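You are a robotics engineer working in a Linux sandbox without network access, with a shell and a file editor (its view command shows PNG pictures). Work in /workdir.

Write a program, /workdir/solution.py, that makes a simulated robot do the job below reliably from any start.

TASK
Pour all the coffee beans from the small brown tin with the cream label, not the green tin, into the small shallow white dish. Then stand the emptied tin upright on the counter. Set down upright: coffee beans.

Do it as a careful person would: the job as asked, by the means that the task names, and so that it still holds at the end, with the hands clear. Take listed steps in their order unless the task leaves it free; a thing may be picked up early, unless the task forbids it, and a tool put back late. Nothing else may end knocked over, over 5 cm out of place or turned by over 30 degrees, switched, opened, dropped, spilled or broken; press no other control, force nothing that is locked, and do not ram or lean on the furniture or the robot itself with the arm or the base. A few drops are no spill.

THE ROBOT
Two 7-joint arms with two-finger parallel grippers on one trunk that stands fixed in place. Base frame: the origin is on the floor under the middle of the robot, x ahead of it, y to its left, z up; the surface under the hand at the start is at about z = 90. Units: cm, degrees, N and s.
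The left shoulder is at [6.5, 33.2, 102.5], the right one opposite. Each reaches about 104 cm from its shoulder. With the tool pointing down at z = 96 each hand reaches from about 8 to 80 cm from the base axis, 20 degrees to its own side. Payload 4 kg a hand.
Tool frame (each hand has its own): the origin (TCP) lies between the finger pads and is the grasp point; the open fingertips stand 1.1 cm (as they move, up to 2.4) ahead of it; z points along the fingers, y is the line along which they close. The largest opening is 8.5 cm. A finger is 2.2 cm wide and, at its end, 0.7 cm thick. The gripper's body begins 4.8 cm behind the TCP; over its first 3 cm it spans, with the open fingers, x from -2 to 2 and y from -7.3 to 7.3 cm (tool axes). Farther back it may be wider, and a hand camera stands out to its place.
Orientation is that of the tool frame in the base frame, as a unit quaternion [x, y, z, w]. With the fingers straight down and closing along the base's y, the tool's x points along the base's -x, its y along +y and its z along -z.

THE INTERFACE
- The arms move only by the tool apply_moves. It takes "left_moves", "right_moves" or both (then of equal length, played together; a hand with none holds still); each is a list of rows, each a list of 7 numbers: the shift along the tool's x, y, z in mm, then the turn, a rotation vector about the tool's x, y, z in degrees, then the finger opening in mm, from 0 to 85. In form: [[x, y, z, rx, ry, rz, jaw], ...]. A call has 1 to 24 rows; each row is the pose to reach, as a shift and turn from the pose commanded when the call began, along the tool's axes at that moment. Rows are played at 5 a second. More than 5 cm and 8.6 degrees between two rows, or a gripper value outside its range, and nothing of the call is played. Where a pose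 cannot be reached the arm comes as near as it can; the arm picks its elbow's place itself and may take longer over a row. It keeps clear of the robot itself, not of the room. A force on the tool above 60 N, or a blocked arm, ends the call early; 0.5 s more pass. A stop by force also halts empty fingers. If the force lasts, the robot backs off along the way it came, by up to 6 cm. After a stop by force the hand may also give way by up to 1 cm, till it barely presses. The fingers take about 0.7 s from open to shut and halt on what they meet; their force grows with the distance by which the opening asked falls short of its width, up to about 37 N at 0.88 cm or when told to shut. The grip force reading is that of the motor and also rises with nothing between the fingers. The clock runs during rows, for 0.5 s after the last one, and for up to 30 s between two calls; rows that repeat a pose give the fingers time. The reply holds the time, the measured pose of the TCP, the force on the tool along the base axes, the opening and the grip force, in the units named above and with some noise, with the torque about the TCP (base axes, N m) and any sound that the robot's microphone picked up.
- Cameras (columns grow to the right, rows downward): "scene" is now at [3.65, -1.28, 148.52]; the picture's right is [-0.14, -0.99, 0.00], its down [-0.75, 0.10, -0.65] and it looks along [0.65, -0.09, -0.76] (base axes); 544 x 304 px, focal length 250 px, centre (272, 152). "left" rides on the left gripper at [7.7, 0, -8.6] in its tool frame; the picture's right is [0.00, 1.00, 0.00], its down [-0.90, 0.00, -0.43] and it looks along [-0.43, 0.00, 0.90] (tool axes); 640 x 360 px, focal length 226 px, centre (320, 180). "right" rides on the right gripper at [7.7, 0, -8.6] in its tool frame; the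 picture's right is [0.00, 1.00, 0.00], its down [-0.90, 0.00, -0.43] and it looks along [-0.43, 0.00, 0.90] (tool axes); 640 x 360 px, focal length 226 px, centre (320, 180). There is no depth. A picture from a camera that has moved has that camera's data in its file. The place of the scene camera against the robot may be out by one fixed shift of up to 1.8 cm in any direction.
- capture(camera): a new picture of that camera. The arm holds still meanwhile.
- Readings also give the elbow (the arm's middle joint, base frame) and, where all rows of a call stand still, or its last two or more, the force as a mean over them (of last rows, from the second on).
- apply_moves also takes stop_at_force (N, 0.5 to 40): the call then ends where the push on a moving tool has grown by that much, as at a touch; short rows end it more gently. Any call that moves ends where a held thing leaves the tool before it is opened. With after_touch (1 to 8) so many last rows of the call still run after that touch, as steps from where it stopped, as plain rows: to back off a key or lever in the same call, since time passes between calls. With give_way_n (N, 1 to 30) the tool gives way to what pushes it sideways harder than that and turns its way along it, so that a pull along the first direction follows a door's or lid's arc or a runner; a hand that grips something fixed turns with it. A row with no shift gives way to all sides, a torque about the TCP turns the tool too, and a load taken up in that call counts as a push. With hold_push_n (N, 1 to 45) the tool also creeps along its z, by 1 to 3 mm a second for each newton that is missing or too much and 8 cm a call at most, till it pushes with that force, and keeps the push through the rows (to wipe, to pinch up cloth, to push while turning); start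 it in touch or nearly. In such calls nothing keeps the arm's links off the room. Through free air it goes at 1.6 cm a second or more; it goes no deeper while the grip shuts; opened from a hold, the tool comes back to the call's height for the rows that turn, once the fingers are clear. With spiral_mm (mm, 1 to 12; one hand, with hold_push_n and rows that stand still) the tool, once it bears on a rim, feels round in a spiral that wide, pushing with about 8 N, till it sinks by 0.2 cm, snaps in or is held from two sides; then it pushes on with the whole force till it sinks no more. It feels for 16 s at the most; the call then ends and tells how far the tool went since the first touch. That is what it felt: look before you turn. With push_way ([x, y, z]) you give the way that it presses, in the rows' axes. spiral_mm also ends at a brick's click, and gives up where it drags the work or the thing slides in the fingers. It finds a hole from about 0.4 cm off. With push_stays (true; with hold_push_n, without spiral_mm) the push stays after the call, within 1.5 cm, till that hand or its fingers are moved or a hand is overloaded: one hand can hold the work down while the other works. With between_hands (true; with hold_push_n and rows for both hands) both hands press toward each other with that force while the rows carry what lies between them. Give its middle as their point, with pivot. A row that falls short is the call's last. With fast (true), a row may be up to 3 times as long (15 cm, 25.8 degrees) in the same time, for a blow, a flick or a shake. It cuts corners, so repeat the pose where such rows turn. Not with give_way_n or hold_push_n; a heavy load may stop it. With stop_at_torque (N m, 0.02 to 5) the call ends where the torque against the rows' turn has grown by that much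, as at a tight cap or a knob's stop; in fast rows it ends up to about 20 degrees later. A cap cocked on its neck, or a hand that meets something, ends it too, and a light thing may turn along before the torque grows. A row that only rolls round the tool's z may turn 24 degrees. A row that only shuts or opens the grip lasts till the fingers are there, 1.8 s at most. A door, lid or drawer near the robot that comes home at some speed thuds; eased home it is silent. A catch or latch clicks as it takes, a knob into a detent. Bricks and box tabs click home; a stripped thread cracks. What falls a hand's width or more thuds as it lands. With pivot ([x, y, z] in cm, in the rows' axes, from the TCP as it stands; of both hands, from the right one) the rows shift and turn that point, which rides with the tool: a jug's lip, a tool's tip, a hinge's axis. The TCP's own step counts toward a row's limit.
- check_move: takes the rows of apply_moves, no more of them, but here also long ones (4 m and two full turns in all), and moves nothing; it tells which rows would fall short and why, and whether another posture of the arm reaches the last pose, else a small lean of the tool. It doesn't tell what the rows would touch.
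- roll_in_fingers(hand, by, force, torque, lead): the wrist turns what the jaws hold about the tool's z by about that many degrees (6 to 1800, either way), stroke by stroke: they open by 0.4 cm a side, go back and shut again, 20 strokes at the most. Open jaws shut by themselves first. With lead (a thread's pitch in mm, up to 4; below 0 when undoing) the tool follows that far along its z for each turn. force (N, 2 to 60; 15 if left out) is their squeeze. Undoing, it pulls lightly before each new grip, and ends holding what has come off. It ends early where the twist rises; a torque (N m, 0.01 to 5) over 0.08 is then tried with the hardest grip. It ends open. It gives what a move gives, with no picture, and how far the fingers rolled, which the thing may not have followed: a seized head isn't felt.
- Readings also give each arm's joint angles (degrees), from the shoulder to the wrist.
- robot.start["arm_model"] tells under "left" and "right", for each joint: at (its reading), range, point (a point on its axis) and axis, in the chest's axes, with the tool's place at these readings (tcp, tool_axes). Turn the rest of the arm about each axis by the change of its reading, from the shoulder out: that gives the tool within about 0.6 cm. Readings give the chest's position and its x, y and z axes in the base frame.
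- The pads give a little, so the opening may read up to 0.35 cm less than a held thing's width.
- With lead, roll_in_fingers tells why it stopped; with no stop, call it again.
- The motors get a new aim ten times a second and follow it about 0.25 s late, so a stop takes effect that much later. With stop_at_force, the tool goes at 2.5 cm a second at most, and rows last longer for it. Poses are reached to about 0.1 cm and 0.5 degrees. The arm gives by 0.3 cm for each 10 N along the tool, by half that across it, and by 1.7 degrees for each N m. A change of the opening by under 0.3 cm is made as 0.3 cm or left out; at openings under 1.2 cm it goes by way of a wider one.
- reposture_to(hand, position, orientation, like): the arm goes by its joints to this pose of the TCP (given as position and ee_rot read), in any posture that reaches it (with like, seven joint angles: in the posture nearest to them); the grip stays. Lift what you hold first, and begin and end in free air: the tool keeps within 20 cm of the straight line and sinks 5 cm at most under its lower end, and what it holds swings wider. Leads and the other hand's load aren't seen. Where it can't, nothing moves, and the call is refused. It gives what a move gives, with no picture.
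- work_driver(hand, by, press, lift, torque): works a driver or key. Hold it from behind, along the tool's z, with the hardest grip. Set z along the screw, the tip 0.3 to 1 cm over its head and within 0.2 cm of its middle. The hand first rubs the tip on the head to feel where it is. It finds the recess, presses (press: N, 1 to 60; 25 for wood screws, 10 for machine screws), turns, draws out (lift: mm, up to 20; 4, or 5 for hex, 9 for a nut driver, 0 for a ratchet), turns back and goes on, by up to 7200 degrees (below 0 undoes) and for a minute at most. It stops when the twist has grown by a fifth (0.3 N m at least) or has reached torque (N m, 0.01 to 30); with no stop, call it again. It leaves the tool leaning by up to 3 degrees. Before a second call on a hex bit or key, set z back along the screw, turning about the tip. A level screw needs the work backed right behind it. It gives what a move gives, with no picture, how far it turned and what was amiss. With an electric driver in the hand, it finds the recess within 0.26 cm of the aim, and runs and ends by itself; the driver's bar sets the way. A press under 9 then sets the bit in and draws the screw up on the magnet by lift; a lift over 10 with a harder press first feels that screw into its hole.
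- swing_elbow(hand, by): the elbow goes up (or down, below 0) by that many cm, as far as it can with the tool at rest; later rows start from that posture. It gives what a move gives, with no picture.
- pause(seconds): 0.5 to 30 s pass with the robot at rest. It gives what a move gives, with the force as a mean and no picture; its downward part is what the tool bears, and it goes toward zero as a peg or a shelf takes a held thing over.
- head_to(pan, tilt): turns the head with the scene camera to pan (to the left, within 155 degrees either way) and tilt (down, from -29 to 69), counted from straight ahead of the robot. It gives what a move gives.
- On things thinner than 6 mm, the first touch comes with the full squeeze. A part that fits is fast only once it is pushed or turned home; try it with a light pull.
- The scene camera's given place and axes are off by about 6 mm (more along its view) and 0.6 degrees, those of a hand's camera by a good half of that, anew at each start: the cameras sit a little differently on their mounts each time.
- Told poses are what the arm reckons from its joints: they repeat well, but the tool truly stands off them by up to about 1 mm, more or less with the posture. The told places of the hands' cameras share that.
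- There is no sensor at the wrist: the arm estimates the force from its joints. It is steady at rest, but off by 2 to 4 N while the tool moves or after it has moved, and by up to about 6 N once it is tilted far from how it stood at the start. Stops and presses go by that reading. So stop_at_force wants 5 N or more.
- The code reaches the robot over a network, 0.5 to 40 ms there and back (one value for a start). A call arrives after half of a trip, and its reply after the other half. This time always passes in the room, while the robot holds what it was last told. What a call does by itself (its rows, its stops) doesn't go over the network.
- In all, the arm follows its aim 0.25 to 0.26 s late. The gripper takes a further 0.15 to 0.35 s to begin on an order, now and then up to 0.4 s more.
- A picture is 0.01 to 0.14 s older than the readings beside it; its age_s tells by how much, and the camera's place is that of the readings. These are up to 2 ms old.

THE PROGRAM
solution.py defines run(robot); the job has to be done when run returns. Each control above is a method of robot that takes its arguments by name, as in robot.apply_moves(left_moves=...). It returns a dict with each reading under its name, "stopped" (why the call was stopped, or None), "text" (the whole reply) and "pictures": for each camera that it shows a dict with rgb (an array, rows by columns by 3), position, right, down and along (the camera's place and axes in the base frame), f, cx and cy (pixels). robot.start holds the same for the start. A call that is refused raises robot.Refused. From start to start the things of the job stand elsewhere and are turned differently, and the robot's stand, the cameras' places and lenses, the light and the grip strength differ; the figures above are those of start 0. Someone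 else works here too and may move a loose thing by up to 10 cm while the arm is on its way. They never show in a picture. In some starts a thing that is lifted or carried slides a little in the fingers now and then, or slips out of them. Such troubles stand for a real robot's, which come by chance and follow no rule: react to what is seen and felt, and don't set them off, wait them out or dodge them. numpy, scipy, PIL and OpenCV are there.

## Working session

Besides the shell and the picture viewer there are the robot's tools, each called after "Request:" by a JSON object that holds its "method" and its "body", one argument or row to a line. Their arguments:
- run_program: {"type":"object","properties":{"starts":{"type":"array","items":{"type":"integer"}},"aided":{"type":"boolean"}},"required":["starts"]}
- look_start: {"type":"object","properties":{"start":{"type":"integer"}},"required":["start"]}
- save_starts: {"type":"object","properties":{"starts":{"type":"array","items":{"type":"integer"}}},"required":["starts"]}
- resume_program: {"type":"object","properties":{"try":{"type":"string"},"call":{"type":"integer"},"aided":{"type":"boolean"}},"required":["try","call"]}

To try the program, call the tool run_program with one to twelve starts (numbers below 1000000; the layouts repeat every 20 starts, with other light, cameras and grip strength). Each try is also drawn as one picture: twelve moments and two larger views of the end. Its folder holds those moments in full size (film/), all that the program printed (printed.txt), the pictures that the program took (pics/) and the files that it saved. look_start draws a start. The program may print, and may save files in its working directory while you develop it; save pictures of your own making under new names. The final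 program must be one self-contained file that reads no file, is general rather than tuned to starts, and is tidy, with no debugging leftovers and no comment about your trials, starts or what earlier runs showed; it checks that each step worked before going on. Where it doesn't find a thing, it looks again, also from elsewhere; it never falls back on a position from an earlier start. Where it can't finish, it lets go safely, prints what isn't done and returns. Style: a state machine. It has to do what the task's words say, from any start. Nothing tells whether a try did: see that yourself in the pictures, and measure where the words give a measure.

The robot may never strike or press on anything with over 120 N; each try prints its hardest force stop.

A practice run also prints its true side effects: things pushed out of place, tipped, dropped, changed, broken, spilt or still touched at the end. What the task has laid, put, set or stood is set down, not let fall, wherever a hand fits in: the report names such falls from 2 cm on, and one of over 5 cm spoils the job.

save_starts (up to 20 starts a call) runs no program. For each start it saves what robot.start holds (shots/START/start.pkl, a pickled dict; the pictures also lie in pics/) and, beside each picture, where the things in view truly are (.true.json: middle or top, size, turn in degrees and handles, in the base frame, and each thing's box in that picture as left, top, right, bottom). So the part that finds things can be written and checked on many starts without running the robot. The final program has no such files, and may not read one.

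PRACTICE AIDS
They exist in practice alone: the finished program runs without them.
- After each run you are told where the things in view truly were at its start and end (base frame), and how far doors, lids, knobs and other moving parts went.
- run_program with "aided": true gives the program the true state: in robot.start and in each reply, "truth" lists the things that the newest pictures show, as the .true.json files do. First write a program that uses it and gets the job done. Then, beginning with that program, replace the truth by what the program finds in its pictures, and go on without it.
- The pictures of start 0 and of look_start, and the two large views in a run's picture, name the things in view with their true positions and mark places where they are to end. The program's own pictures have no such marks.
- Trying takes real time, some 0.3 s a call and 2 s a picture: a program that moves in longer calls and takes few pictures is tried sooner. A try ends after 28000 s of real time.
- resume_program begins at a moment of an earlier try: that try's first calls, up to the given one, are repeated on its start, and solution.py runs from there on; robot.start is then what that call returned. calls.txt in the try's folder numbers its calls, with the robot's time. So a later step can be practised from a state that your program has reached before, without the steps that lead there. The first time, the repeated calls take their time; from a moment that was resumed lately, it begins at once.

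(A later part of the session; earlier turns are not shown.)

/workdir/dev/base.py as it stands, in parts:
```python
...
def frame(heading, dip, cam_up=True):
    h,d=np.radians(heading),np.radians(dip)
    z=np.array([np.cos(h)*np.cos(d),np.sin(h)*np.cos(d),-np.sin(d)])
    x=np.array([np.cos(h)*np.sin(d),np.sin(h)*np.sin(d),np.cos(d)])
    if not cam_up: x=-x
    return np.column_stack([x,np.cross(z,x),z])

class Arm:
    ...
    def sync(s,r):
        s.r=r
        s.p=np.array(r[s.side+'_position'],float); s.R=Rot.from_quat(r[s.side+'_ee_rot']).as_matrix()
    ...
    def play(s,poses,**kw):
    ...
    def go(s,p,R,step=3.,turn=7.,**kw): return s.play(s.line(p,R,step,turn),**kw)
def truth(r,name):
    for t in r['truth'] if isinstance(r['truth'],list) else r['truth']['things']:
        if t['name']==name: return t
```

Request:
{"method": "run_program", "body": {
  "starts": [0],
  "aided": true
}}

```text
start 0: the program ran to its end; ended at 20 s after 15 calls; force stops 0; side effects: none; picture: runs/002_start0/film.png
truly, at the start (base frame, cm): coffee bean cup middle [60.4, 32.8, 93.5], turned 156.0 degrees; butter dish middle [50.1, 1.4, 91.2], turned 177.0 degrees; main counter top [72.5, 50.0, 90.0], turned 180.0 degrees; ground coffee tin middle [70.0, -4.0, 94.0], turned -90.0 degrees; teaspoon middle [67.0, -17.0, 90.4], turned -176.0 degrees; coffee filter basket middle [82.8, -23.0, 112.7], turned -90.0 degrees; coffee mill crank middle [89.0, -1.5, 111.1], turned to 0.0 degrees (shut 0.0, open 360.0); orange half middle [69.5, 21.5, 91.7], turned 180.0 degrees; coffee carafe middle [80.6, -23.0, 100.0], turned 180.0 degrees
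truly, at the end (base frame, cm): coffee bean cup middle [60.4, 32.8, 93.5], turned 156.0 degrees; butter dish middle [50.1, 1.4, 91.2], turned 177.0 degrees; orange half middle [69.5, 21.5, 91.7], turned 180.0 degrees; ground coffee tin middle [70.0, -4.0, 94.0], turned -90.0 degrees; orange half middle [77.6, 23.8, 91.7], turned 180.0 degrees; teaspoon middle [67.0, -17.0, 90.4], turned -176.0 degrees; orange half middle [85.5, 20.5, 91.7], turned 180.0 degrees; coffee mug middle [68.1, -51.2, 94.8], turned -140.0 degrees; coffee mill crank middle [89.0, -1.5, 111.1], turned to 0.0 degrees (shut 0.0, open 360.0); coffee maker switch middle [74.2, -39.0, 92.0], turned to -8.0 degrees (shut -8.0, open 8.0); coffee filter basket middle [82.8, -23.0, 112.7], turned -90.0 degrees; coffee mill middle [90.0, 5.0, 105.2], turned -90.0 degrees; grounds cup middle [88.5, 5.0, 94.6], turned -90.0 degrees
truly, parts that move: coffee mill crank turns from 0 (shut) to 360 (open) degrees: 0 at the start, 0 to 0 on the way, 0 at the end; coffee maker switch turns from -8 (shut) to 8 (open) degrees: -8 at the start, -8 to -8 on the way, -8 at the end; citrus press lever turns from 0 (shut) to 100 (open) degrees: 100 at the start, 100 to 100 on the way, 100 at the end; waffle iron switch turns from -8 (shut) to 8 (open) degrees: -8 at the start, -8 to -8 on the way, -8 at the end; waffle iron lid turns from 0 (shut) to 100 (open) degrees: -0 at the start, -0 to -0 on the way, -0 at the end; junk drawer slides from 0 (shut) to 421 (open) mm: 0 at the start, 0 to 0 on the way, 0 at the end; tea drawer slides from 0 (shut) to 421 (open) mm: 0 at the start, 0 to 0 on the way, 0 at the end
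e', 'right_moment', 'right_width', 'right_grip_force', 'right_joint angles', 'right_elbow', "right joints allow a turn about the tool's z of", 'chest position', 'chest axes', 'head pan, tilt', 'truth', 'pictures']) dict_keys([])
time_s: 6.0
left_position: [64.34, 32.87, 107.49]
left_ee_rot: [0.001, 1.0, -0.001, 0.0]
left_contact_force: [0.1, 0.8, -0.8]
left_moment: [-0.06, -0.05, -0.07]
left_width: 8.53
left_grip_force: 0.1
left_joint angles: [-5.4, 41.1, -15.0, 42.4, 9.8, 97.4, 175.4]
left_elbow: [33.39, 36.21, 134.29]
right_position: [40.01, -29.99, 117.06]
right_ee_rot: [0.001, 1.0, 0.0, 0.0]
right_contact_force: [-1.4, 1.0, 0.9]
right_moment: [-0.12, -0.13, -0.21]
right_width: 8.53
right_grip_force: 0.2
right_joint angles: [5.2, 4.0, 0.4, 79.6, 0.0, 96.5, 175.1]
right_elbow: [8.91, -33.3, 144.52]
left joints allow a turn about the tool's z of: [0.0, -360.0]
chest position: [-0.01, -0.01, 102.49]
chest axes: [[1.0, 0.0, 0.0], [0.0, 1.0, 0.0], [0.0, 0.0, 1.0]]
head pan, tilt: [-7.9, 49.1]
taken dict_keys(['left'])
every row is in reach
time_s: 18.5
left_position: [50.01, 15.02, 112.03]
left_ee_rot: [0.798, -0.333, 0.464, 0.193]
left_contact_force: [2.4, 0.5, 0.3]
left_moment: [0.23, -0.12, -0.08]
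left_width: 8.53
left_grip_force: 0.1
left_joint angles: [-7.0, -1.6, -4.2, 124.8, -81.5, 40.7, 107.6]
left_elbow: [4.7, 33.4, 144.49]
right_position: [40.02, -29.99, 117.05]
right_ee_rot: [0.001, 1.0, 0.0, 0.0]
right_contact_force: [0.9, 2.9, 1.4]
right_moment: [-0.25, 0.23, -0.13]
right_width: 8.53
right_grip_force: 0.1
right_joint angles: [5.2, 4.0, 0.4, 79.6, 0.0, 96.5, 175.1]
right_elbow: [8.99, -33.29, 144.52]
chest position: [-0.01, -0.01, 102.49]
chest axes: [[1.0, 0.0, 0.0], [0.0, 1.0, 0.0], [0.0, 0.0, 1.0]]
head pan, tilt: [-7.9, 49.1]
time_s: 19.9
left_position: [50.01, 14.98, 112.02]
left_ee_rot: [0.798, -0.333, 0.463, 0.192]
left_contact_force: [2.4, 0.4, 0.3]
left_moment: [0.24, -0.12, -0.08]
left_width: 8.53
left_grip_force: 0.0
left_joint angles: [-7.0, -1.6, -4.3, 124.7, -81.5, 40.7, 107.6]
left_elbow: [4.7, 33.4, 144.49]
right_position: [40.02, -29.99, 117.05]
right_ee_rot: [0.001, 1.0, 0.0, 0.0]
right_contact_force: [0.9, 2.8, 1.6]
right_moment: [-0.24, 0.21, -0.13]
right_width: 8.53
right_grip_force: 0.1
right_joint angles: [5.2, 4.0, 0.4, 79.5, 0.0, 96.5, 175.1]
right_elbow: [8.99, -33.29, 144.52]
chest position: [-0.01, -0.01, 102.49]
chest axes: [[1.0, 0.0, 0.0], [0.0, 1.0, 0.0], [0.0, 0.0, 1.0]]
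head pan, tilt: [24.9, 39.9] dict_keys([])
```

```bash
cd /workdir; ls -R runs/002_start0; cat runs/002_start0/calls.txt | cut -c1-200; head -c 3500 runs/002_start0/printed.txt | tail -c 1800
```

```text
runs/002_start0:
calls.txt
film
film.png
pics
printed.txt
solution.py

runs/002_start0/film:
00_0s.png
01_0s.png
02_6s.png
03_6s.png
04_12s.png
05_12s.png
06_19s.png
07_19s.png
08_20s.png
09_20s.png
10_20s.png
11_20s.png

runs/002_start0/pics:
000_left.json
000_left.png
000_right.json
000_right.png
000_scene.json
000_scene.png
004_left.json
004_left.png
006_left.json
006_left.png
010_left.json
010_left.png
016_scene.json
016_scene.png
017_left.json
017_left.png
018_right.json
018_right.png
1 2.5 s apply_moves
2 6.0 s apply_moves
3 6.0 s capture
4 7.2 s apply_moves
5 7.2 s capture
6 8.7 s apply_moves
7 11.6 s apply_moves
8 11.7 s capture
9 13.4 s apply_moves
10 13.4 s check_move
11 18.5 s reposture_to
12 19.9 s head_to
13 20.0 s capture
14 20.0 s capture
15 20.0 s capture
ct_force: [0.4, 0.0, 2.9]
right_moment: [0.07, 0.14, -0.17]
right_width: 8.53
right_grip_force: 0.1
right_joint angles: [5.1, 3.9, 0.5, 79.6, -0.1, 96.5, 175.2]
right_elbow: [8.91, -33.3, 144.52]
right joints allow a turn about the tool's z of: [350.0, 0.0]
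chest position: [-0.01, -0.01, 102.49]
chest axes: [[1.0, -0.0001, 0.0], [0.0001, 1.0, 0.0], [0.0, 0.0, 1.0]]
head pan, tilt: [-7.9, 49.1]
dict_keys(['stopped', 'text', 'time_s', 'left_position', 'left_ee_rot', 'left_contact_force', 'left_moment', 'left_width', 'left_grip_force', 'left_joint angles', 'left_elbow', 'right_position', 'right_ee_rot', 'right_contact_force', 'right_moment', 'right_width', 'right_grip_force', 'right_joint angles', 'right_elbow', "right joints allow a turn about the tool's z of", 'chest position', 'chest axes', 'head pan, tilt', 'truth', 'pictures']) dict_keys([])
time_s: 6.0
left_position: [64.34, 32.87, 107.49]
left_ee_rot: [0.001, 1.0, -0.001, 0.0]
left_contact_force: [0.1, 0.8, -0.8]
left_moment: [-0.06, -0.05, -0.07]
left_width: 8.53
left_grip_force: 0.1
left_joint angles: [-5.4, 41.1, -15.0, 42.4, 9.8, 97.4, 175.4]
left_elbow: [33.39, 36.21, 134.29]
right_position: [40.01, -29.99, 117.06]
right_ee_rot: [0.001, 1.0, 0.0, 0.0]
right_contact_force: [-1.4, 1.0, 0.9]
right_moment: [-0.12, -0.13, -0.21]
right_width: 8.53
right_grip_force: 0.2
right_joint angles: [5.2, 4.0, 0.4, 79.6, 0.0, 96.5, 175.1]
right_elbow: [8.91, -33.3, 144.52]
left joints allow a turn about the tool's z of: [0.0, -360.0]
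chest position: [-0.01, -0.01, 102.49]
chest axes: [[1.0, 0.0, 0.0], [0.0, 1.0, 0.0], [0.0, 0.0, 1.0]]
head pan, tilt: [-7.9, 49.1]
taken dict_keys(['left'])
every row is in reach
time_s: 18.5
left_position: [50.01, 15.02, 112.03]
left_ee_rot: [0.798, -0.333, 0.464, 0.193]
left_contact_force: [2.4,
```

View /workdir/runs/002_start0/film.png

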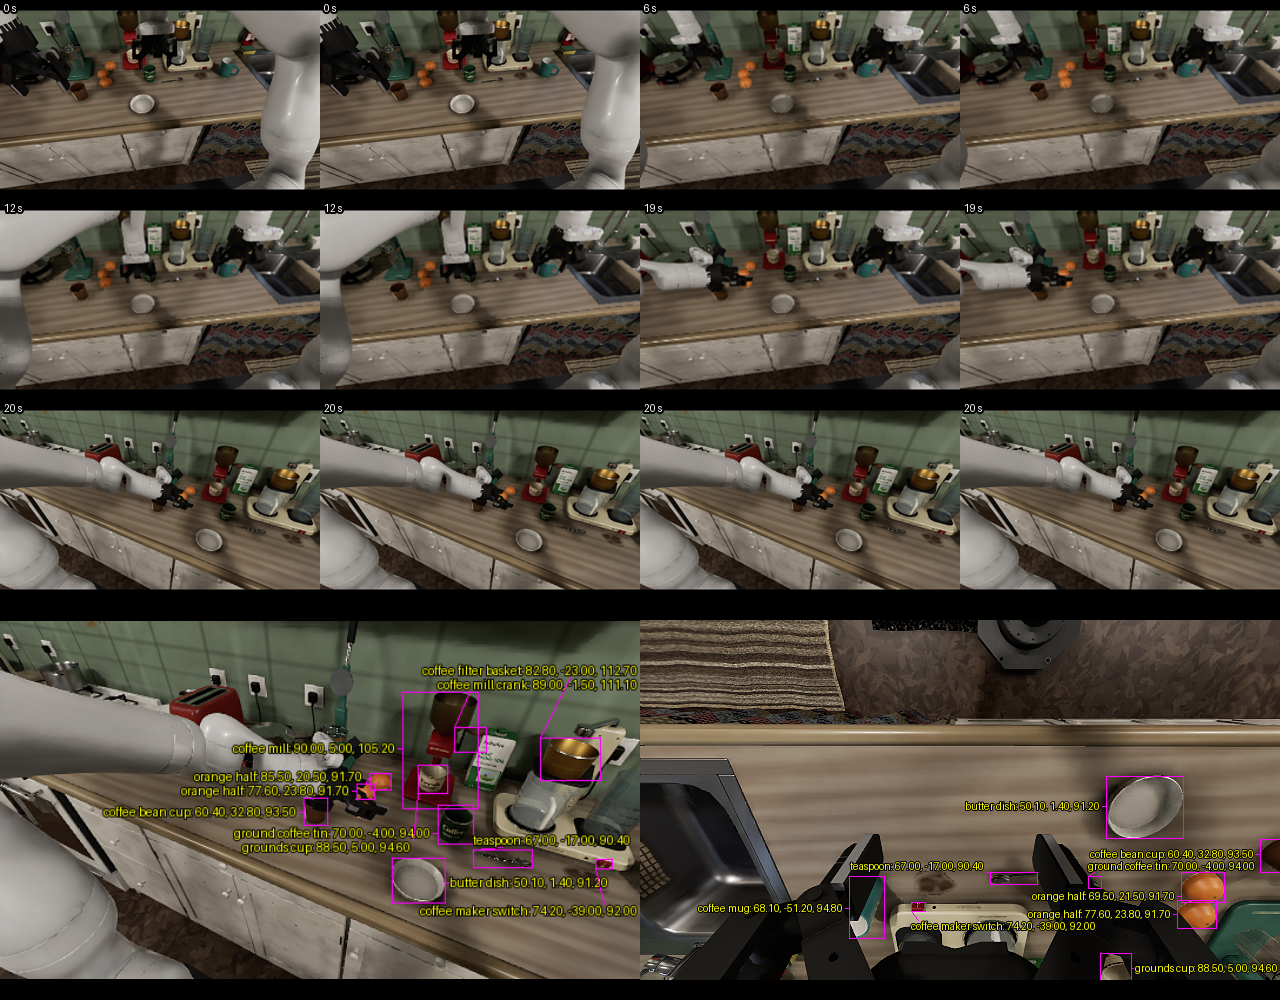

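```bash
cd /workdir; cat > dev/mont.py <<'E'
import sys
from PIL import Image
def mont(files,out,cols=2,scale=1.0,crop=None):
    ims=[Image.open(f).convert('RGB') for f in files]
    if crop: ims=[i.crop(crop) for i in ims]
    ims=[i.resize((int(i.width*scale),int(i.height*scale)),Image.LANCZOS) for i in ims]
    w=max(i.width for i in ims);h=max(i.height for i in ims)
    W=Image.new('RGB',(w*cols,h*((len(ims)+cols-1)//cols)))
    for k,i in enumerate(ims): W.paste(i,((k%cols)*w,(k//cols)*h))
    W.save(out)
if __name__=='__main__':
    mont(sys.argv[4:],sys.argv[1],int(sys.argv[2]),float(sys.argv[3]))
E
P=runs/002_start0/pics; python3 dev/mont.py pics/a.png 2 1.25 $P/004_left.png $P/006_left.png $P/010_left.png $P/016_scene.png $P/017_left.png $P/018_right.png
```

```text
(no output)
```

View /workdir/pics/a.png

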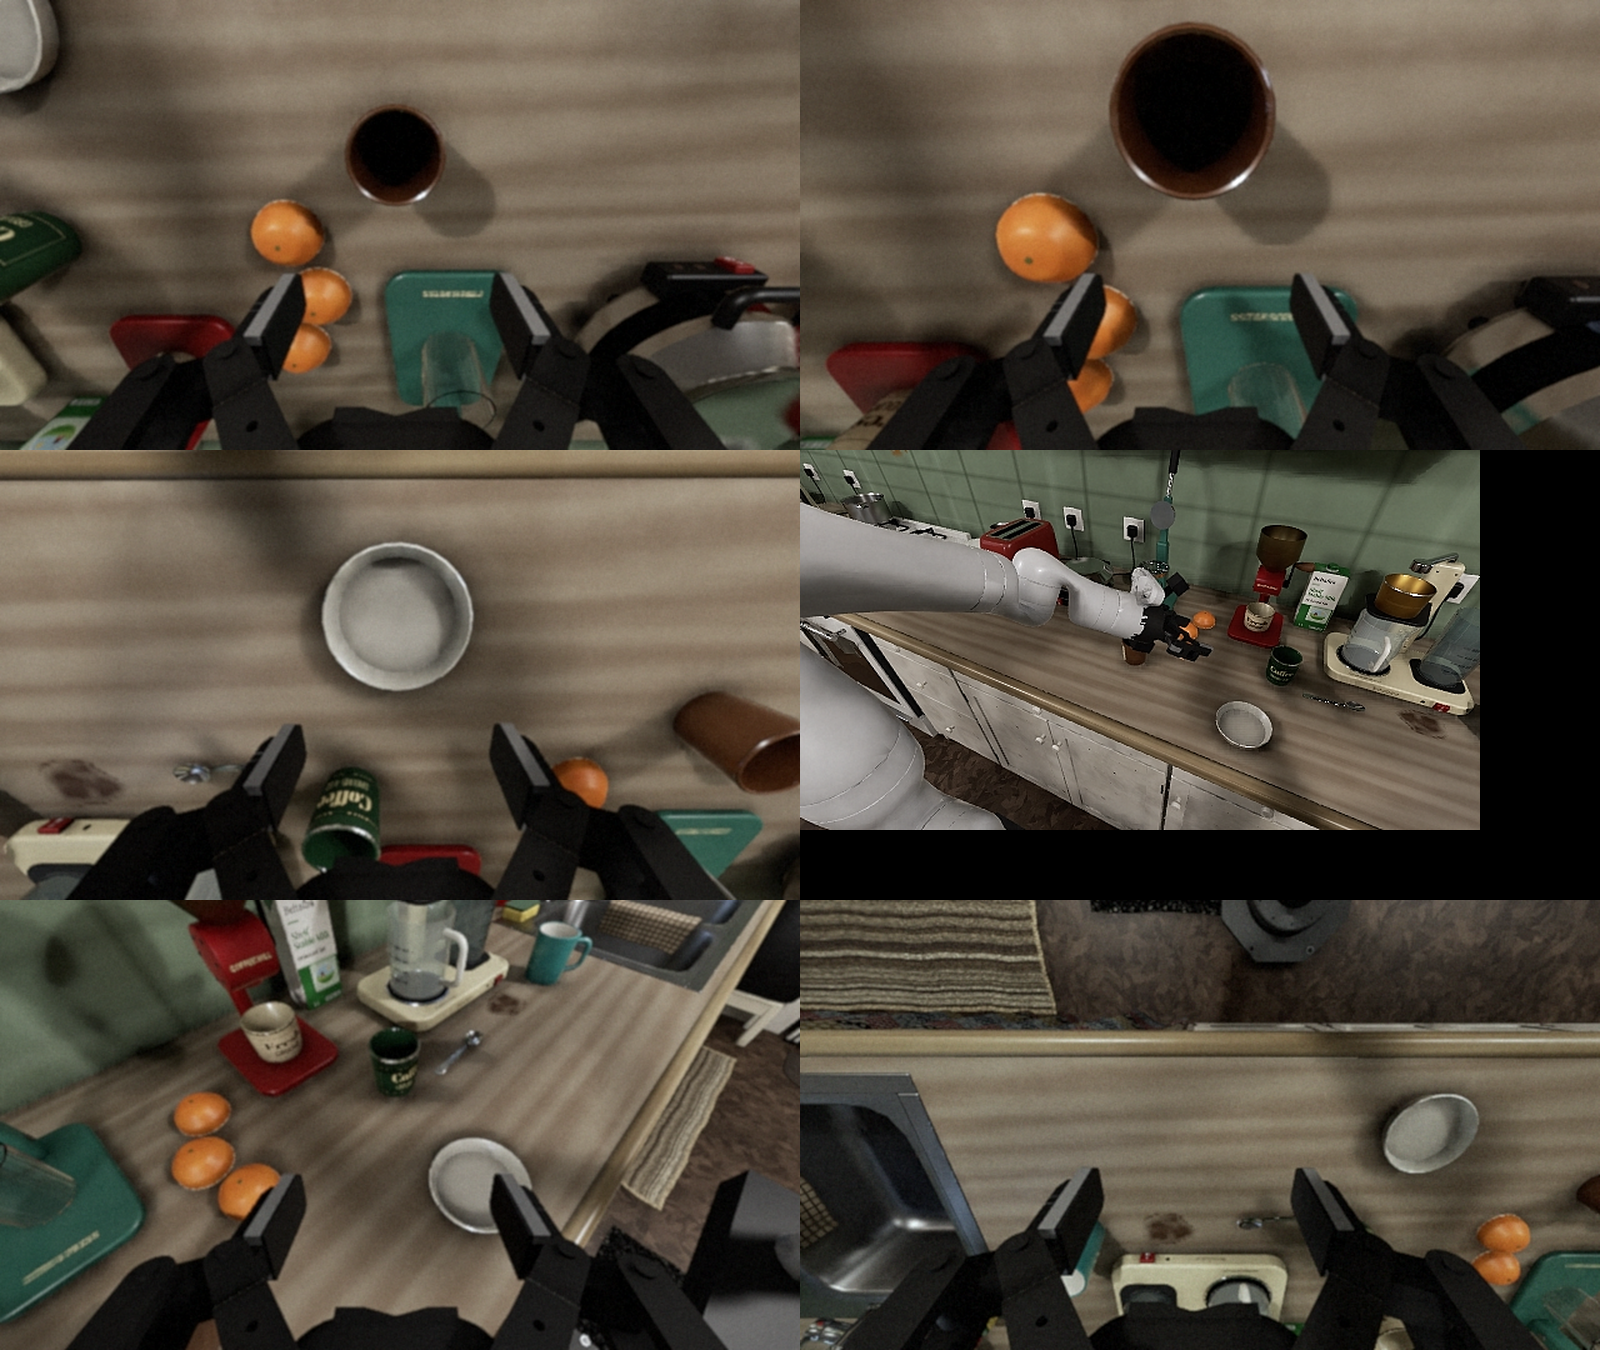

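```bash
cd /workdir; python3 -c "
import numpy as np
from PIL import Image
P='runs/002_start0/pics/'
a=np.array(Image.open(P+'006_left.png').convert('RGB').crop((230,5,400,175)).resize((680,680),Image.BICUBIC)).astype(float)
a=(255*(a/255)**0.4).astype('uint8')
b=np.array(Image.open(P+'010_left.png').convert('RGB').crop((520,170,640,290)).resize((680,680),Image.BICUBIC))
Image.fromarray(np.hstack([a,b])).save('pics/a.png')
"; head -c 1500 runs/002_start0/printed.txt | tail -c 300; grep -n "apply_moves" runs/002_start0/printed.txt | cut -c1-600
```

```text
2.5], 'yaw': 180.0, 'tilt': 0, 'foot_top_z': [93.7, 106.2], 'handles': [[73.6, -23.0, 100.8]]}]
['Refused', 'start']
time_s: 2.5
left_position: [30.18, 22.39, 123.96]
left_ee_rot: [0.001, 1.0, -0.001, 0.001]
left_contact_force: [-0.3, 0.0, -0.5]
left_moment: [0.0, -0.08, 0.04]
left_width: 8.53
left_
```

View /workdir/pics/a.png

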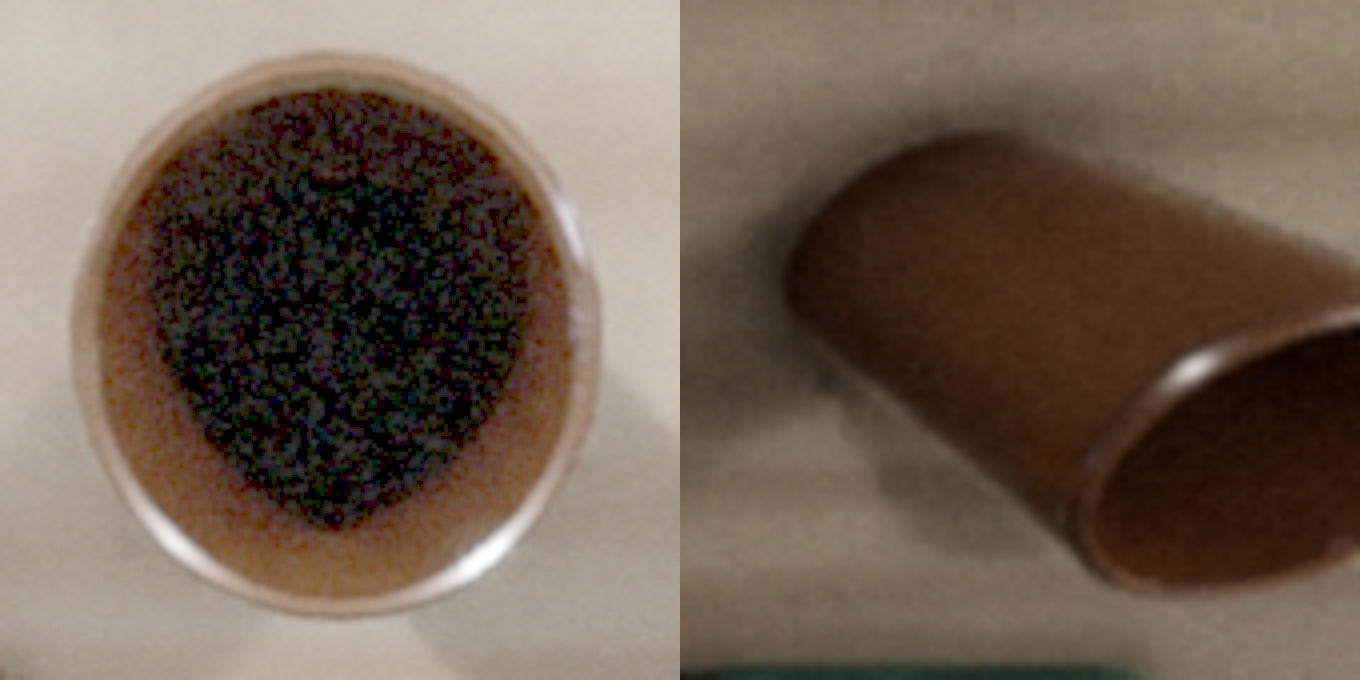

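```bash
cd /workdir; cat > dev/kin.py <<'E'
import numpy as np, pickle
from scipy.spatial.transform import Rotation as Rot
from base import frame
UP=np.array([0,0,1.])
def rot(axis,deg): return Rot.from_rotvec(np.asarray(axis,float)*deg,degrees=True).as_matrix()
class Model:
    def __init__(s,start,side):
        m=start['arm_model'][side]; c=np.array(start['chest position'])
        s.at=np.array(m['at']); s.pt=np.array(m['point'])+c; s.ax=np.array(m['axis']); s.ax/=np.linalg.norm(s.ax,axis=1)[:,None]
        s.tcp=np.array(m['tcp'])+c; s.R=np.array(m['tool_axes']).T; s.range=np.array(m['range'])
    def fk(s,q):
        R=np.eye(3);t=np.zeros(3);pts=[];axs=[]
        for i in range(7):
            pts.append(R@s.pt[i]+t);axs.append(R@s.ax[i])
            Ri=rot(s.ax[i],q[i]-s.at[i]); t=t+R@(s.pt[i]-Ri@s.pt[i]); R=R@Ri
        return R@s.tcp+t,R@s.R,np.array(pts),np.array(axs)
if __name__=='__main__':
    np.set_printoptions(precision=3,suppress=True)
    d=pickle.load(open('../shots/0/start.pkl','rb'))
    for side in('left','right'):
        M=Model(d,side)
        for a in M.fk(np.zeros(7)): print(a)
    print(Model(d,'left').fk([-7.0, -1.6, -4.2, 124.8, -81.5, 40.7, 107.6])[:2], frame(-45,30))
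E
cd dev; python3 kin.py
```

```text
[  5.981  32.846 206.946]
[[-1. -0. -0.]
 [ 0. -1.  0.]
 [-0.  0.  1.]]
[[  5.99   32.99   89.65 ]
 [  5.994  33.531 102.49 ]
 [  5.994  34.163 123.527]
 [  5.995  33.527 144.561]
 [  5.986  32.89  165.406]
 [  5.982  32.87  175.996]
 [  5.978  32.852 192.746]]
[[ 0.  0. -1.]
 [ 0.  1.  0.]
 [-0. -0.  1.]
 [ 0.  1.  0.]
 [-0. -0.  1.]
 [ 0.  1. -0.]
 [-0.  0.  1.]]
[  5.979 -32.877 206.95 ]
[[-1. -0.  0.]
 [ 0. -1. -0.]
 [ 0. -0.  1.]]
[[  5.99  -33.01   89.65 ]
 [  5.985 -33.548 102.49 ]
 [  5.991 -34.184 123.529]
 [  5.993 -33.547 144.564]
 [  5.989 -32.911 165.406]
 [  5.984 -32.898 176.   ]
 [  5.981 -32.876 192.75 ]]
[[ 0.  0.  1.]
 [ 0.  1.  0.]
 [ 0.  0. -1.]
 [ 0.  1.  0.]
 [-0.  0. -1.]
 [ 0.  1.  0.]
 [-0.  0. -1.]]
(array([ 49.99 ,  15.031, 111.978]), array([[ 0.35 , -0.709,  0.612],
       [-0.353, -0.705, -0.615],
       [ 0.868, -0.001, -0.497]])) [[ 0.354 -0.707  0.612]
 [-0.354 -0.707 -0.612]
 [ 0.866  0.    -0.5  ]]
```

```bash
cd /workdir/dev; cat > search.py <<'E'
import numpy as np
from kin import *
L1,L2,L3=42.07,31.43,30.95
def ik(side,P,R):
    """vectorised elbow-up; returns reach, j4, j5,j6,j7 (left-arm sign convention), wrist"""
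    S=np.array([6,33*(1 if side=='left' else -1),102.5])
    W=P-L3*R[:,:,2]; d=W-S; D=np.linalg.norm(d,axis=1)
    yaw=np.arctan2(d[:,1],d[:,0]); el=np.arctan2(d[:,2],np.hypot(d[:,0],d[:,1]))
    j4=np.arccos(np.clip((D*D-L1*L1-L2*L2)/(2*L1*L2),-1,1))
    j2=np.pi/2-el-np.arctan2(L2*np.sin(j4),L1+L2*np.cos(j4))
    F=Rot.from_euler('ZY',np.c_[yaw,j2+j4]).as_matrix()
    M=np.transpose(F,(0,2,1))@R@np.diag([-1,-1,1.])
    j6=np.arccos(M[:,2,2]); j5=np.unwrap(np.arctan2(M[:,1,2],M[:,0,2])); j7=np.unwrap(np.arctan2(M[:,2,1],-M[:,2,0]))
    return D,*map(np.degrees,(j4,j5,j6,j7)),W
def pour(dish,psi,phi,e,up,ths):
    u=np.array([np.cos(np.radians(psi)),np.sin(np.radians(psi)),0]); v=np.cross(UP,u)
    R0=frame(psi+phi,e,up); lip=np.array([*dish,93.])-1.5*u
    off=-3.5*u-2.5*UP
    T=Rot.from_rotvec(np.outer(ths,v),degrees=True).as_matrix()
    return lip+T@off,T@R0
if __name__=='__main__':
  ths=np.arange(0,136,9.)
  for e in (20,30):
   for dish in [(42,19),(51,23),(58,6),(45,1),(52,-5),(47,-18),(45,-25),(60,-30),(60,30)]:
    for side in('left','right'):
      out=[]
      for phi in (-60,-45,-30,0,30,45,60):
        ok=[]
        for psi in range(-180,180,10):
            P,R=pour(dish,psi,phi,e,True,ths)
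            D,j4,j5,j6,j7,W=ik(side,P,R)
            if D.max()<70 and j4.max()<138 and j6.max()<110 and j6.min()>15 and abs(j5).max()<168 and abs(j7).max()<168 and W[:,0].max()<66: ok.append(psi)
        out.append(f"{phi}:"+(f"[{min(ok)},{max(ok)}]#{len(ok)}" if ok else '-'))
      print(e,dish,side[0],' '.join(out))
E
python3 search.py
```

```text
20 (42, 19) l -60:- -45:- -30:[70,80]#2 0:[-130,90]#11 30:[-120,-110]#2 45:- 60:-
20 (42, 19) r -60:- -45:- -30:[120,160]#5 0:- 30:[-50,-10]#5 45:- 60:-
20 (51, 23) l -60:- -45:- -30:[70,90]#3 0:[-110,90]#7 30:[-120,-90]#4 45:- 60:-
20 (51, 23) r -60:- -45:- -30:[130,140]#2 0:- 30:[-40,-30]#2 45:- 60:-
20 (58, 6) l -60:- -45:- -30:[50,90]#5 0:- 30:[-120,-90]#4 45:- 60:-
20 (58, 6) r -60:- -45:- -30:[100,120]#3 0:- 30:[-70,-50]#3 45:- 60:-
20 (45, 1) l -60:- -45:- -30:[40,70]#4 0:[-120,60]#4 30:[-150,-120]#4 45:- 60:-
20 (45, 1) r -60:- -45:- -30:[120,150]#4 0:[-50,120]#3 30:[-70,-30]#5 45:- 60:-
20 (52, -5) l -60:- -45:- -30:[30,70]#5 0:- 30:[-140,-110]#4 45:- 60:-
20 (52, -5) r -60:- -45:- -30:[100,140]#5 0:[-60,110]#2 30:[-80,-40]#5 45:- 60:-
20 (47, -18) l -60:- -45:- -30:[20,50]#4 0:- 30:[-150,-120]#4 45:- 60:-
20 (47, -18) r -60:- -45:- -30:[110,120]#2 0:[-80,120]#8 30:[-80,-70]#2 45:- 60:-
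20 (45, -25) l -60:- -45:- -30:[20,40]#3 0:- 30:[-150,-130]#3 45:- 60:-
20 (45, -25) r -60:- -45:- -30:[100,110]#2 0:[-100,120]#11 30:[-90,-80]#2 45:- 60:-
20 (60, -30) l -60:- -45:[40,40]#1 -30:- 0:- 30:- 45:- 60:-
20 (60, -30) r -60:- -45:- -30:[80,120]#5 0:[-90,100]#5 30:[-110,-70]#5 45:- 60:-
20 (60, 30) l -60:- -45:- -30:[70,110]#5 0:[-100,90]#5 30:[-120,-80]#5 45:- 60:-
20 (60, 30) r -60:- -45:- -30:- 0:- 30:- 45:[-40,-40]#1 60:-
30 (42, 19) l -60:- -45:- -30:[60,80]#3 0:[-130,100]#10 30:[-120,-100]#3 45:- 60:-
30 (42, 19) r -60:- -45:- -30:[120,160]#5 0:- 30:[-50,-10]#5 45:- 60:-
30 (51, 23) l -60:- -45:- -30:[60,100]#5 0:[-110,100]#7 30:[-120,-80]#5 45:- 60:-
30 (51, 23) r -60:- -45:[130,150]#3 -30:[130,140]#2 0:- 30:[-40,-40]#1 45:[-50,-30]#3 60:-
30 (58, 6) l -60:- -45:- -30:[50,90]#5 0:- 30:[-130,-90]#5 45:- 60:-
30 (58, 6) r -60:- -45:- -30:[110,130]#3 0:- 30:[-70,-50]#3 45:- 60:-
30 (45, 1) l -60:- -45:- -30:[30,70]#5 0:[-130,60]#4 30:[-150,-110]#5 45:- 60:-
30 (45, 1) r -60:- -45:- -30:[110,150]#5 0:[-60,130]#3 30:[-70,-30]#5 45:- 60:-
30 (52, -5) l -60:- -45:- -30:[40,80]#5 0:- 30:[-140,-110]#4 45:- 60:-
30 (52, -5) r -60:- -45:- -30:[100,140]#5 0:[-70,-70]#1 30:[-90,-40]#6 45:- 60:-
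30 (47, -18) l -60:- -45:- -30:[30,50]#3 0:- 30:[-150,-120]#4 45:- 60:-
30 (47, -18) r -60:- -45:- -30:[90,130]#5 0:[-90,120]#7 30:[-90,-50]#5 45:- 60:-
30 (45, -25) l -60:- -45:[30,40]#2 -30:[20,40]#3 0:- 30:[-150,-140]#2 45:[-150,-140]#2 60:-
30 (45, -25) r -60:- -45:- -30:[90,110]#3 0:[-110,130]#11 30:[-90,-70]#3 45:- 60:-
30 (60, -30) l -60:- -45:[40,40]#1 -30:- 0:- 30:- 45:- 60:-
30 (60, -30) r -60:- -45:- -30:[70,120]#6 0:[-100,100]#5 30:[-110,-60]#6 45:- 60:-
30 (60, 30) l -60:- -45:- -30:[60,110]#6 0:[-100,100]#5 30:[-120,-70]#6 45:- 60:-
30 (60, 30) r -60:- -45:- -30:- 0:- 30:- 45:[-40,-40]#1 60:-
```

```bash
cd /workdir; cat dev/base.py > solution.py; cat >> solution.py <<'E'
UP=np.array([0,0,1.])
def rot(axis,deg): return Rot.from_rotvec(np.asarray(axis,float)*deg,degrees=True).as_matrix()
def short(r,side='left'):
    print(r['time_s'],r[side+'_position'],r[side+'_contact_force'],r[side+'_width'],r[side+'_grip_force'],r[side+'_joint angles'],r['stopped'],[l for l in r['text'].split('\n') if not l.startswith(('left','right','chest','head','time'))])
def run(robot):
    tin=np.array(truth(robot.start,'coffee bean cup')['centre']); dish=np.array(truth(robot.start,'butter dish')['centre'])
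    L=Arm(robot,'left'); R=Arm(robot,'right')
    r=R.go([40,-40,117],R.R)
    Rr=frame(90,35)
    r=robot.reposture_to(hand='right',position=[48,-26,105],orientation=Rot.from_matrix(Rr).as_quat().tolist()); short(r,'right'); R.sync(r)
    e=25; G=frame(-45,e); g=np.array([tin[0],tin[1],94.5])
    r=robot.reposture_to(hand='left',position=(g-G[:,2]*9+UP*10).tolist(),orientation=Rot.from_matrix(G).as_quat().tolist()); L.sync(r); short(r)
    short(L.go(g-G[:,2]*9,G)); robot.capture(camera='left')
    short(L.go(g,G,step=1.5)); robot.capture(camera='left')
    L.jaw=0; short(L.go(g,G)); robot.capture(camera='left')
    short(L.go(g+UP*4,G,step=1)); robot.capture(camera='left')
    psi,phi=-125,30
    u=np.array([np.cos(np.radians(psi)),np.sin(np.radians(psi)),0]); v=np.cross(UP,u)
    R0=frame(psi+phi,e)
    def pose(th):
        lip=np.array([dish[0],dish[1],93.2+7*max(0,np.cos(np.radians(th)))])-2*u
        T=rot(v,th)
        return lip+T@(-3.5*u-2.5*UP),T@R0
    short(L.go(*pose(0),step=2,turn=5)); robot.capture(camera='left')
    short(L.play([pose(t) for t in np.arange(4,61,4)])); robot.capture(camera='left'); robot.capture(camera='right')
    for a in range(60,135,10):
        short(L.play([pose(t) for t in np.arange(a+1,a+11,1)])); robot.capture(camera='left'); r=robot.capture(camera='right')
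    robot.capture(camera='scene')
    print(r['truth'])
    short(L.play([pose(t) for t in np.arange(135,-1,-5)])); robot.capture(camera='left'); robot.capture(camera='right')
    short(L.go(g+UP*4,G,step=2,turn=5))
    short(L.go(g,G,step=1))
    L.jaw=85; short(L.go(g,G))
    short(L.go(g-G[:,2]*9,G)); robot.capture(camera='left')
    short(L.go(g-G[:,2]*9+UP*10,G)); robot.capture(camera='scene')
E
```

```text
(no output)
```

Request:
{"method": "run_program", "body": {
  "starts": [0],
  "aided": true
}}

```text
start 0: the program ran to its end; ended at 50 s after 51 calls; force stops 0; side effects: none; picture: runs/003_start0/film.png
truly, at the start (base frame, cm): coffee bean cup middle [60.4, 32.8, 93.5], turned 156.0 degrees; butter dish middle [50.1, 1.4, 91.2], turned 177.0 degrees; main counter top [72.5, 50.0, 90.0], turned 180.0 degrees; ground coffee tin middle [70.0, -4.0, 94.0], turned -90.0 degrees; teaspoon middle [67.0, -17.0, 90.4], turned -176.0 degrees; coffee filter basket middle [82.8, -23.0, 112.7], turned -90.0 degrees; coffee mill crank middle [89.0, -1.5, 111.1], turned to 0.0 degrees (shut 0.0, open 360.0); orange half middle [69.5, 21.5, 91.7], turned 180.0 degrees; coffee carafe middle [80.6, -23.0, 100.0], turned 180.0 degrees
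truly, at the end (base frame, cm): coffee bean cup middle [60.3, 33.1, 93.5], turned 160.0 degrees; butter dish middle [49.8, 1.0, 91.2], turned 176.0 degrees; main counter top [72.5, 50.0, 90.0], turned 180.0 degrees; teaspoon middle [67.0, -17.0, 90.4], turned -176.0 degrees; orange half middle [69.5, 21.5, 91.7], turned 180.0 degrees; coffee maker switch middle [74.2, -39.0, 92.0], turned to -8.0 degrees (shut -8.0, open 8.0); orange half middle [77.6, 23.8, 91.7], turned 180.0 degrees; ground coffee tin middle [70.0, -4.0, 94.0], turned -90.0 degrees; juice glass middle [85.0, 39.0, 95.4], turned 180.0 degrees; coffee mug middle [68.1, -51.2, 94.8], turned -140.0 degrees; coffee carafe middle [80.6, -23.0, 100.0], turned 180.0 degrees; citrus press middle [85.5, 39.0, 100.2], turned -90.0 degrees; coffee filter basket middle [82.8, -23.0, 112.7], turned -90.0 degrees; coffee maker tank middle [84.0, -39.2, 102.2], turned -90.0 degrees; coffee maker middle [84.0, -30.0, 104.5], turned -90.0 degrees; junk drawer middle [64.8, 55.0, 74.3], slid to 0.0 (shut 0.0, open 42.1)
truly, parts that move: coffee mill crank turns from 0 (shut) to 360 (open) degrees: 0 at the start, 0 to 0 on the way, 0 at the end; coffee maker switch turns from -8 (shut) to 8 (open) degrees: -8 at the start, -8 to -8 on the way, -8 at the end; tea drawer slides from 0 (shut) to 421 (open) mm: 0 at the start, 0 to 0 on the way, 0 at the end; coffee maker shower arm turns from 0 (shut) to 80 (open) degrees: 0 at the start, 0 to 0 on the way, 0 at the end; waffle iron switch turns from -8 (shut) to 8 (open) degrees: -8 at the start, -8 to -8 on the way, -8 at the end; junk drawer slides from 0 (shut) to 421 (open) mm: 0 at the start, 0 to 0 on the way, 0 at the end; waffle iron lid turns from 0 (shut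) to 100 (open) degrees: -0 at the start, -0 to -0 on the way, -0 at the end
, 'yaw': -140.0, 'tilt': 0, 'foot_top_z': [90.0, 99.5], 'handles': [[64.1, -54.5, 95.4]]}, {'name': 'coffee carafe', 'centre': [80.6, -23.0, 100.0], 'size': [15.5, 10.9, 12.5], 'yaw': 180.0, 'tilt': 0, 'foot_top_z': [93.7, 106.2], 'handles': [[73.6, -23.0, 100.8]]}, {'name': 'grounds cup', 'centre': [88.5, 5.0, 94.6], 'size': [8.0, 7.8, 6.0], 'yaw': -90.0, 'tilt': 0, 'foot_top_z': [91.6, 97.6]}, {'name': 'coffee filter basket', 'centre': [82.8, -23.0, 112.7], 'size': [9.6, 9.4, 6.5], 'yaw': -90.0, 'tilt': 0, 'foot_top_z': [109.4, 115.9]}, {'name': 'orange half', 'centre': [85.5, 20.5, 91.7], 'size': [7.2, 7.2, 3.5], 'yaw': 180.0, 'tilt': 0, 'foot_top_z': [90.0, 93.5]}, {'name': 'coffee mill', 'centre': [90.0, 5.0, 105.2], 'size': [15.0, 19.0, 30.5], 'yaw': -90.0, 'tilt': 0, 'foot_top_z': [90.0, 120.5]}, {'name': 'coffee maker tank', 'centre': [84.0, -39.2, 102.2], 'size': [9.6, 9.4, 17.0], 'yaw': -90.0, 'tilt': 0, 'foot_top_z': [93.7, 110.7]}]
STOP stopped in row 19 (left hand): the arm was blocked (upper arm on something outside); the commanded pose is now the measured one
42.3 [55.86, 9.87, 95.27] [1.5, 1.1, -1.3] 6.56 32.4 [141.2, -99.3, 64.0, 94.3, 61.7, 68.1, 44.1] stopped in row 19 (left hand): the arm was blocked (upper arm on something outside); the commanded pose is now the measured one ['the left upper arm leant on something, up to 60 N', 'hardest press of base, trunk or arm so far: 58 N', 'stops so far: 1', 'stopped in row 19 (left hand): the arm was blocked (upper arm on something outside); the commanded pose is now the measured one']
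45.3 [60.44, 32.73, 98.36] [1.9, 0.6, -1.9] 6.56 32.3 [108.4, -97.0, 66.7, 116.0, 84.4, 48.7, 1.5] None ['the left upper arm leant on something, up to 43 N', 'hardest press of base, trunk or arm so far: 58 N', 'stops so far: 1']
46.6 [60.39, 32.68, 94.29] [2.2, 1.6, -0.3] 6.56 33.0 [107.7, -101.9, 70.1, 117.4, 88.7, 47.8, 2.9] None ['hardest press of base, trunk or arm so far: 58 N', 'stops so far: 1']
47.8 [60.4, 32.67, 94.3] [2.6, 1.3, 1.0] 8.53 0.1 [107.7, -101.9, 70.1, 117.4, 88.7, 47.8, 2.9] None ['hardest press of base, trunk or arm so far: 58 N', 'stops so far: 1']
48.9 [54.63, 38.57, 98.13] [2.4, 0.6, 0.7] 8.53 0.1 [97.3, -99.9, 63.6, 118.6, 74.3, 53.5, 11.4] None ['hardest press of base, trunk or arm so far: 58 N', 'stops so far: 1']
50.4 [54.6, 38.55, 108.15] [1.8, -0.2, 0.0] 8.53 0.0 [99.8, -89.0, 54.1, 111.9, 64.8, 57.9, 8.1] None ['hardest press of base, trunk or arm so far: 58 N', 'stops so far: 1']
```

```bash
cd /workdir; cut -c1-330 runs/003_start0/printed.txt; ls runs/003_start0/pics/*.png | xargs -n1 basename | tr '\n' ' '
```

```text
7.3 [48.01, -26.02, 105.02] [-0.4, 3.9, 2.0] 8.53 0.2 [-43.6, 31.1, -30.0, 94.6, -38.4, 78.7, 119.9] None []
12.0 [54.62, 38.54, 108.3] [1.3, 0.6, 0.6] 8.53 0.0 [86.4, -53.1, 90.6, 112.3, -8.3, 31.0, 73.9] None []
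13.3 [54.7, 38.59, 98.23] [2.3, 0.5, 1.5] 8.53 0.0 [90.6, -64.2, 99.6, 118.7, -1.0, 20.3, 80.2] None []
15.0 [60.42, 32.84, 94.51] [1.7, 1.0, 0.2] 8.53 0.0 [104.7, -67.2, 105.2, 117.4, 0.2, 8.4, 79.0] None []
16.7 [60.38, 32.82, 94.55] [2.1, 0.8, 0.0] 6.68 36.0 [104.7, -67.2, 105.2, 117.4, 0.2, 8.4, 79.0] None []
18.0 [60.43, 32.88, 98.54] [2.5, 0.2, -1.8] 6.68 36.7 [103.4, -62.3, 101.8, 116.0, -1.8, 12.1, 75.7] None []
21.4 [53.29, 5.98, 97.56] [1.4, 1.5, 0.0] 6.56 32.6 [139.1, -69.3, 102.9, 96.3, 2.1, 43.1, 84.3] None []
24.9 [53.48, 6.38, 98.36] [0.6, 0.7, -1.4] 6.56 33.0 [167.3, -25.4, 129.3, 103.5, 29.1, 35.1, 60.2] None []
27.5 [53.23, 6.02, 97.91] [0.0, 0.3, -0.3] 6.56 32.3 [170.9, -27.8, 122.9, 105.2, 53.0, 42.2, 38.7] None []
30.1 [53.01, 5.58, 97.31] [1.9, 0.5, -2.2] 6.56 32.7 [175.2, -33.7, 115.6, 106.5, 71.5, 56.1, 23.3] None []
32.3 [52.87, 5.42, 96.93] [1.9, 0.4, -2.1] 6.56 32.9 [175.3, -51.5, 94.5, 107.2, 88.8, 84.7, 14.7] None []
33.4 [52.95, 5.62, 97.04] [1.5, 0.4, -1.5] 6.56 32.9 [175.3, -53.8, 91.9, 107.5, 90.8, 88.3, 14.4] None []
34.6 [52.93, 5.77, 97.12] [1.9, -0.2, -1.4] 6.56 32.7 [175.4, -54.3, 91.4, 107.8, 91.6, 89.5, 14.2] None []
35.8 [53.04, 5.91, 97.22] [1.4, -0.7, -1.4] 6.56 33.1 [175.4, -54.2, 91.4, 107.7, 91.4, 89.7, 14.0] None []
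37.0 [53.14, 6.04, 97.31] [1.3, -0.8, -0.6] 6.56 32.5 [175.2, -54.7, 90.8, 108.0, 92.1, 90.4, 13.8] None []
38.1 [53.17, 6.16, 97.47] [1.5, -0.9, -1.2] 6.56 32.4 [175.3, -54.5, 90.8, 107.7, 91.8, 90.6, 13.6] None []
[{'name': 'coffee bean cup', 'centre': [53.6, 6.6, 97.4], 'size': [7.0, 6.8, 7.0], 'yaw': 148.0, 'tilt': 90, 'foot_top_z': [92.6, 102.1]}, {'name': 'butter dish', 'centre': [50.1, 1.4, 91.2], 'size': [12.0, 11.7, 2.3], 'yaw': 177.0, 'tilt': 0, 'foot_top_z': [90.0, 92.3]}, {'name': 'main counter', 'top': [72.5, 50.0, 90.0], 'size
STOP stopped in row 19 (left hand): the arm was blocked (upper arm on something outside); the commanded pose is now the measured one
42.3 [55.86, 9.87, 95.27] [1.5, 1.1, -1.3] 6.56 32.4 [141.2, -99.3, 64.0, 94.3, 61.7, 68.1, 44.1] stopped in row 19 (left hand): the arm was blocked (upper arm on something outside); the commanded pose is now the measured one ['the left upper arm leant on something, up to 60 N', 'hardest press of base, trunk or arm so far: 58 N'
45.3 [60.44, 32.73, 98.36] [1.9, 0.6, -1.9] 6.56 32.3 [108.4, -97.0, 66.7, 116.0, 84.4, 48.7, 1.5] None ['the left upper arm leant on something, up to 43 N', 'hardest press of base, trunk or arm so far: 58 N', 'stops so far: 1']
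46.6 [60.39, 32.68, 94.29] [2.2, 1.6, -0.3] 6.56 33.0 [107.7, -101.9, 70.1, 117.4, 88.7, 47.8, 2.9] None ['hardest press of base, trunk or arm so far: 58 N', 'stops so far: 1']
47.8 [60.4, 32.67, 94.3] [2.6, 1.3, 1.0] 8.53 0.1 [107.7, -101.9, 70.1, 117.4, 88.7, 47.8, 2.9] None ['hardest press of base, trunk or arm so far: 58 N', 'stops so far: 1']
48.9 [54.63, 38.57, 98.13] [2.4, 0.6, 0.7] 8.53 0.1 [97.3, -99.9, 63.6, 118.6, 74.3, 53.5, 11.4] None ['hardest press of base, trunk or arm so far: 58 N', 'stops so far: 1']
50.4 [54.6, 38.55, 108.15] [1.8, -0.2, 0.0] 8.53 0.0 [99.8, -89.0, 54.1, 111.9, 64.8, 57.9, 8.1] None ['hardest press of base, trunk or arm so far: 58 N', 'stops so far: 1']
000_left.png 000_right.png 000_scene.png 007_left.png 009_left.png 011_left.png 013_left.png 016_left.png 018_left.png 019_right.png 022_left.png 023_right.png 025_left.png 026_right.png 028_left.png 029_right.png 032_left.png 033_right.png 035_left.png 036_right.png 038_left.png 039_right.png 041_left.png 042_right.png 044_left.png 045_right.png 046_scene.png 048_left.png 049_right.png 055_left.png 058_scene.png 
```

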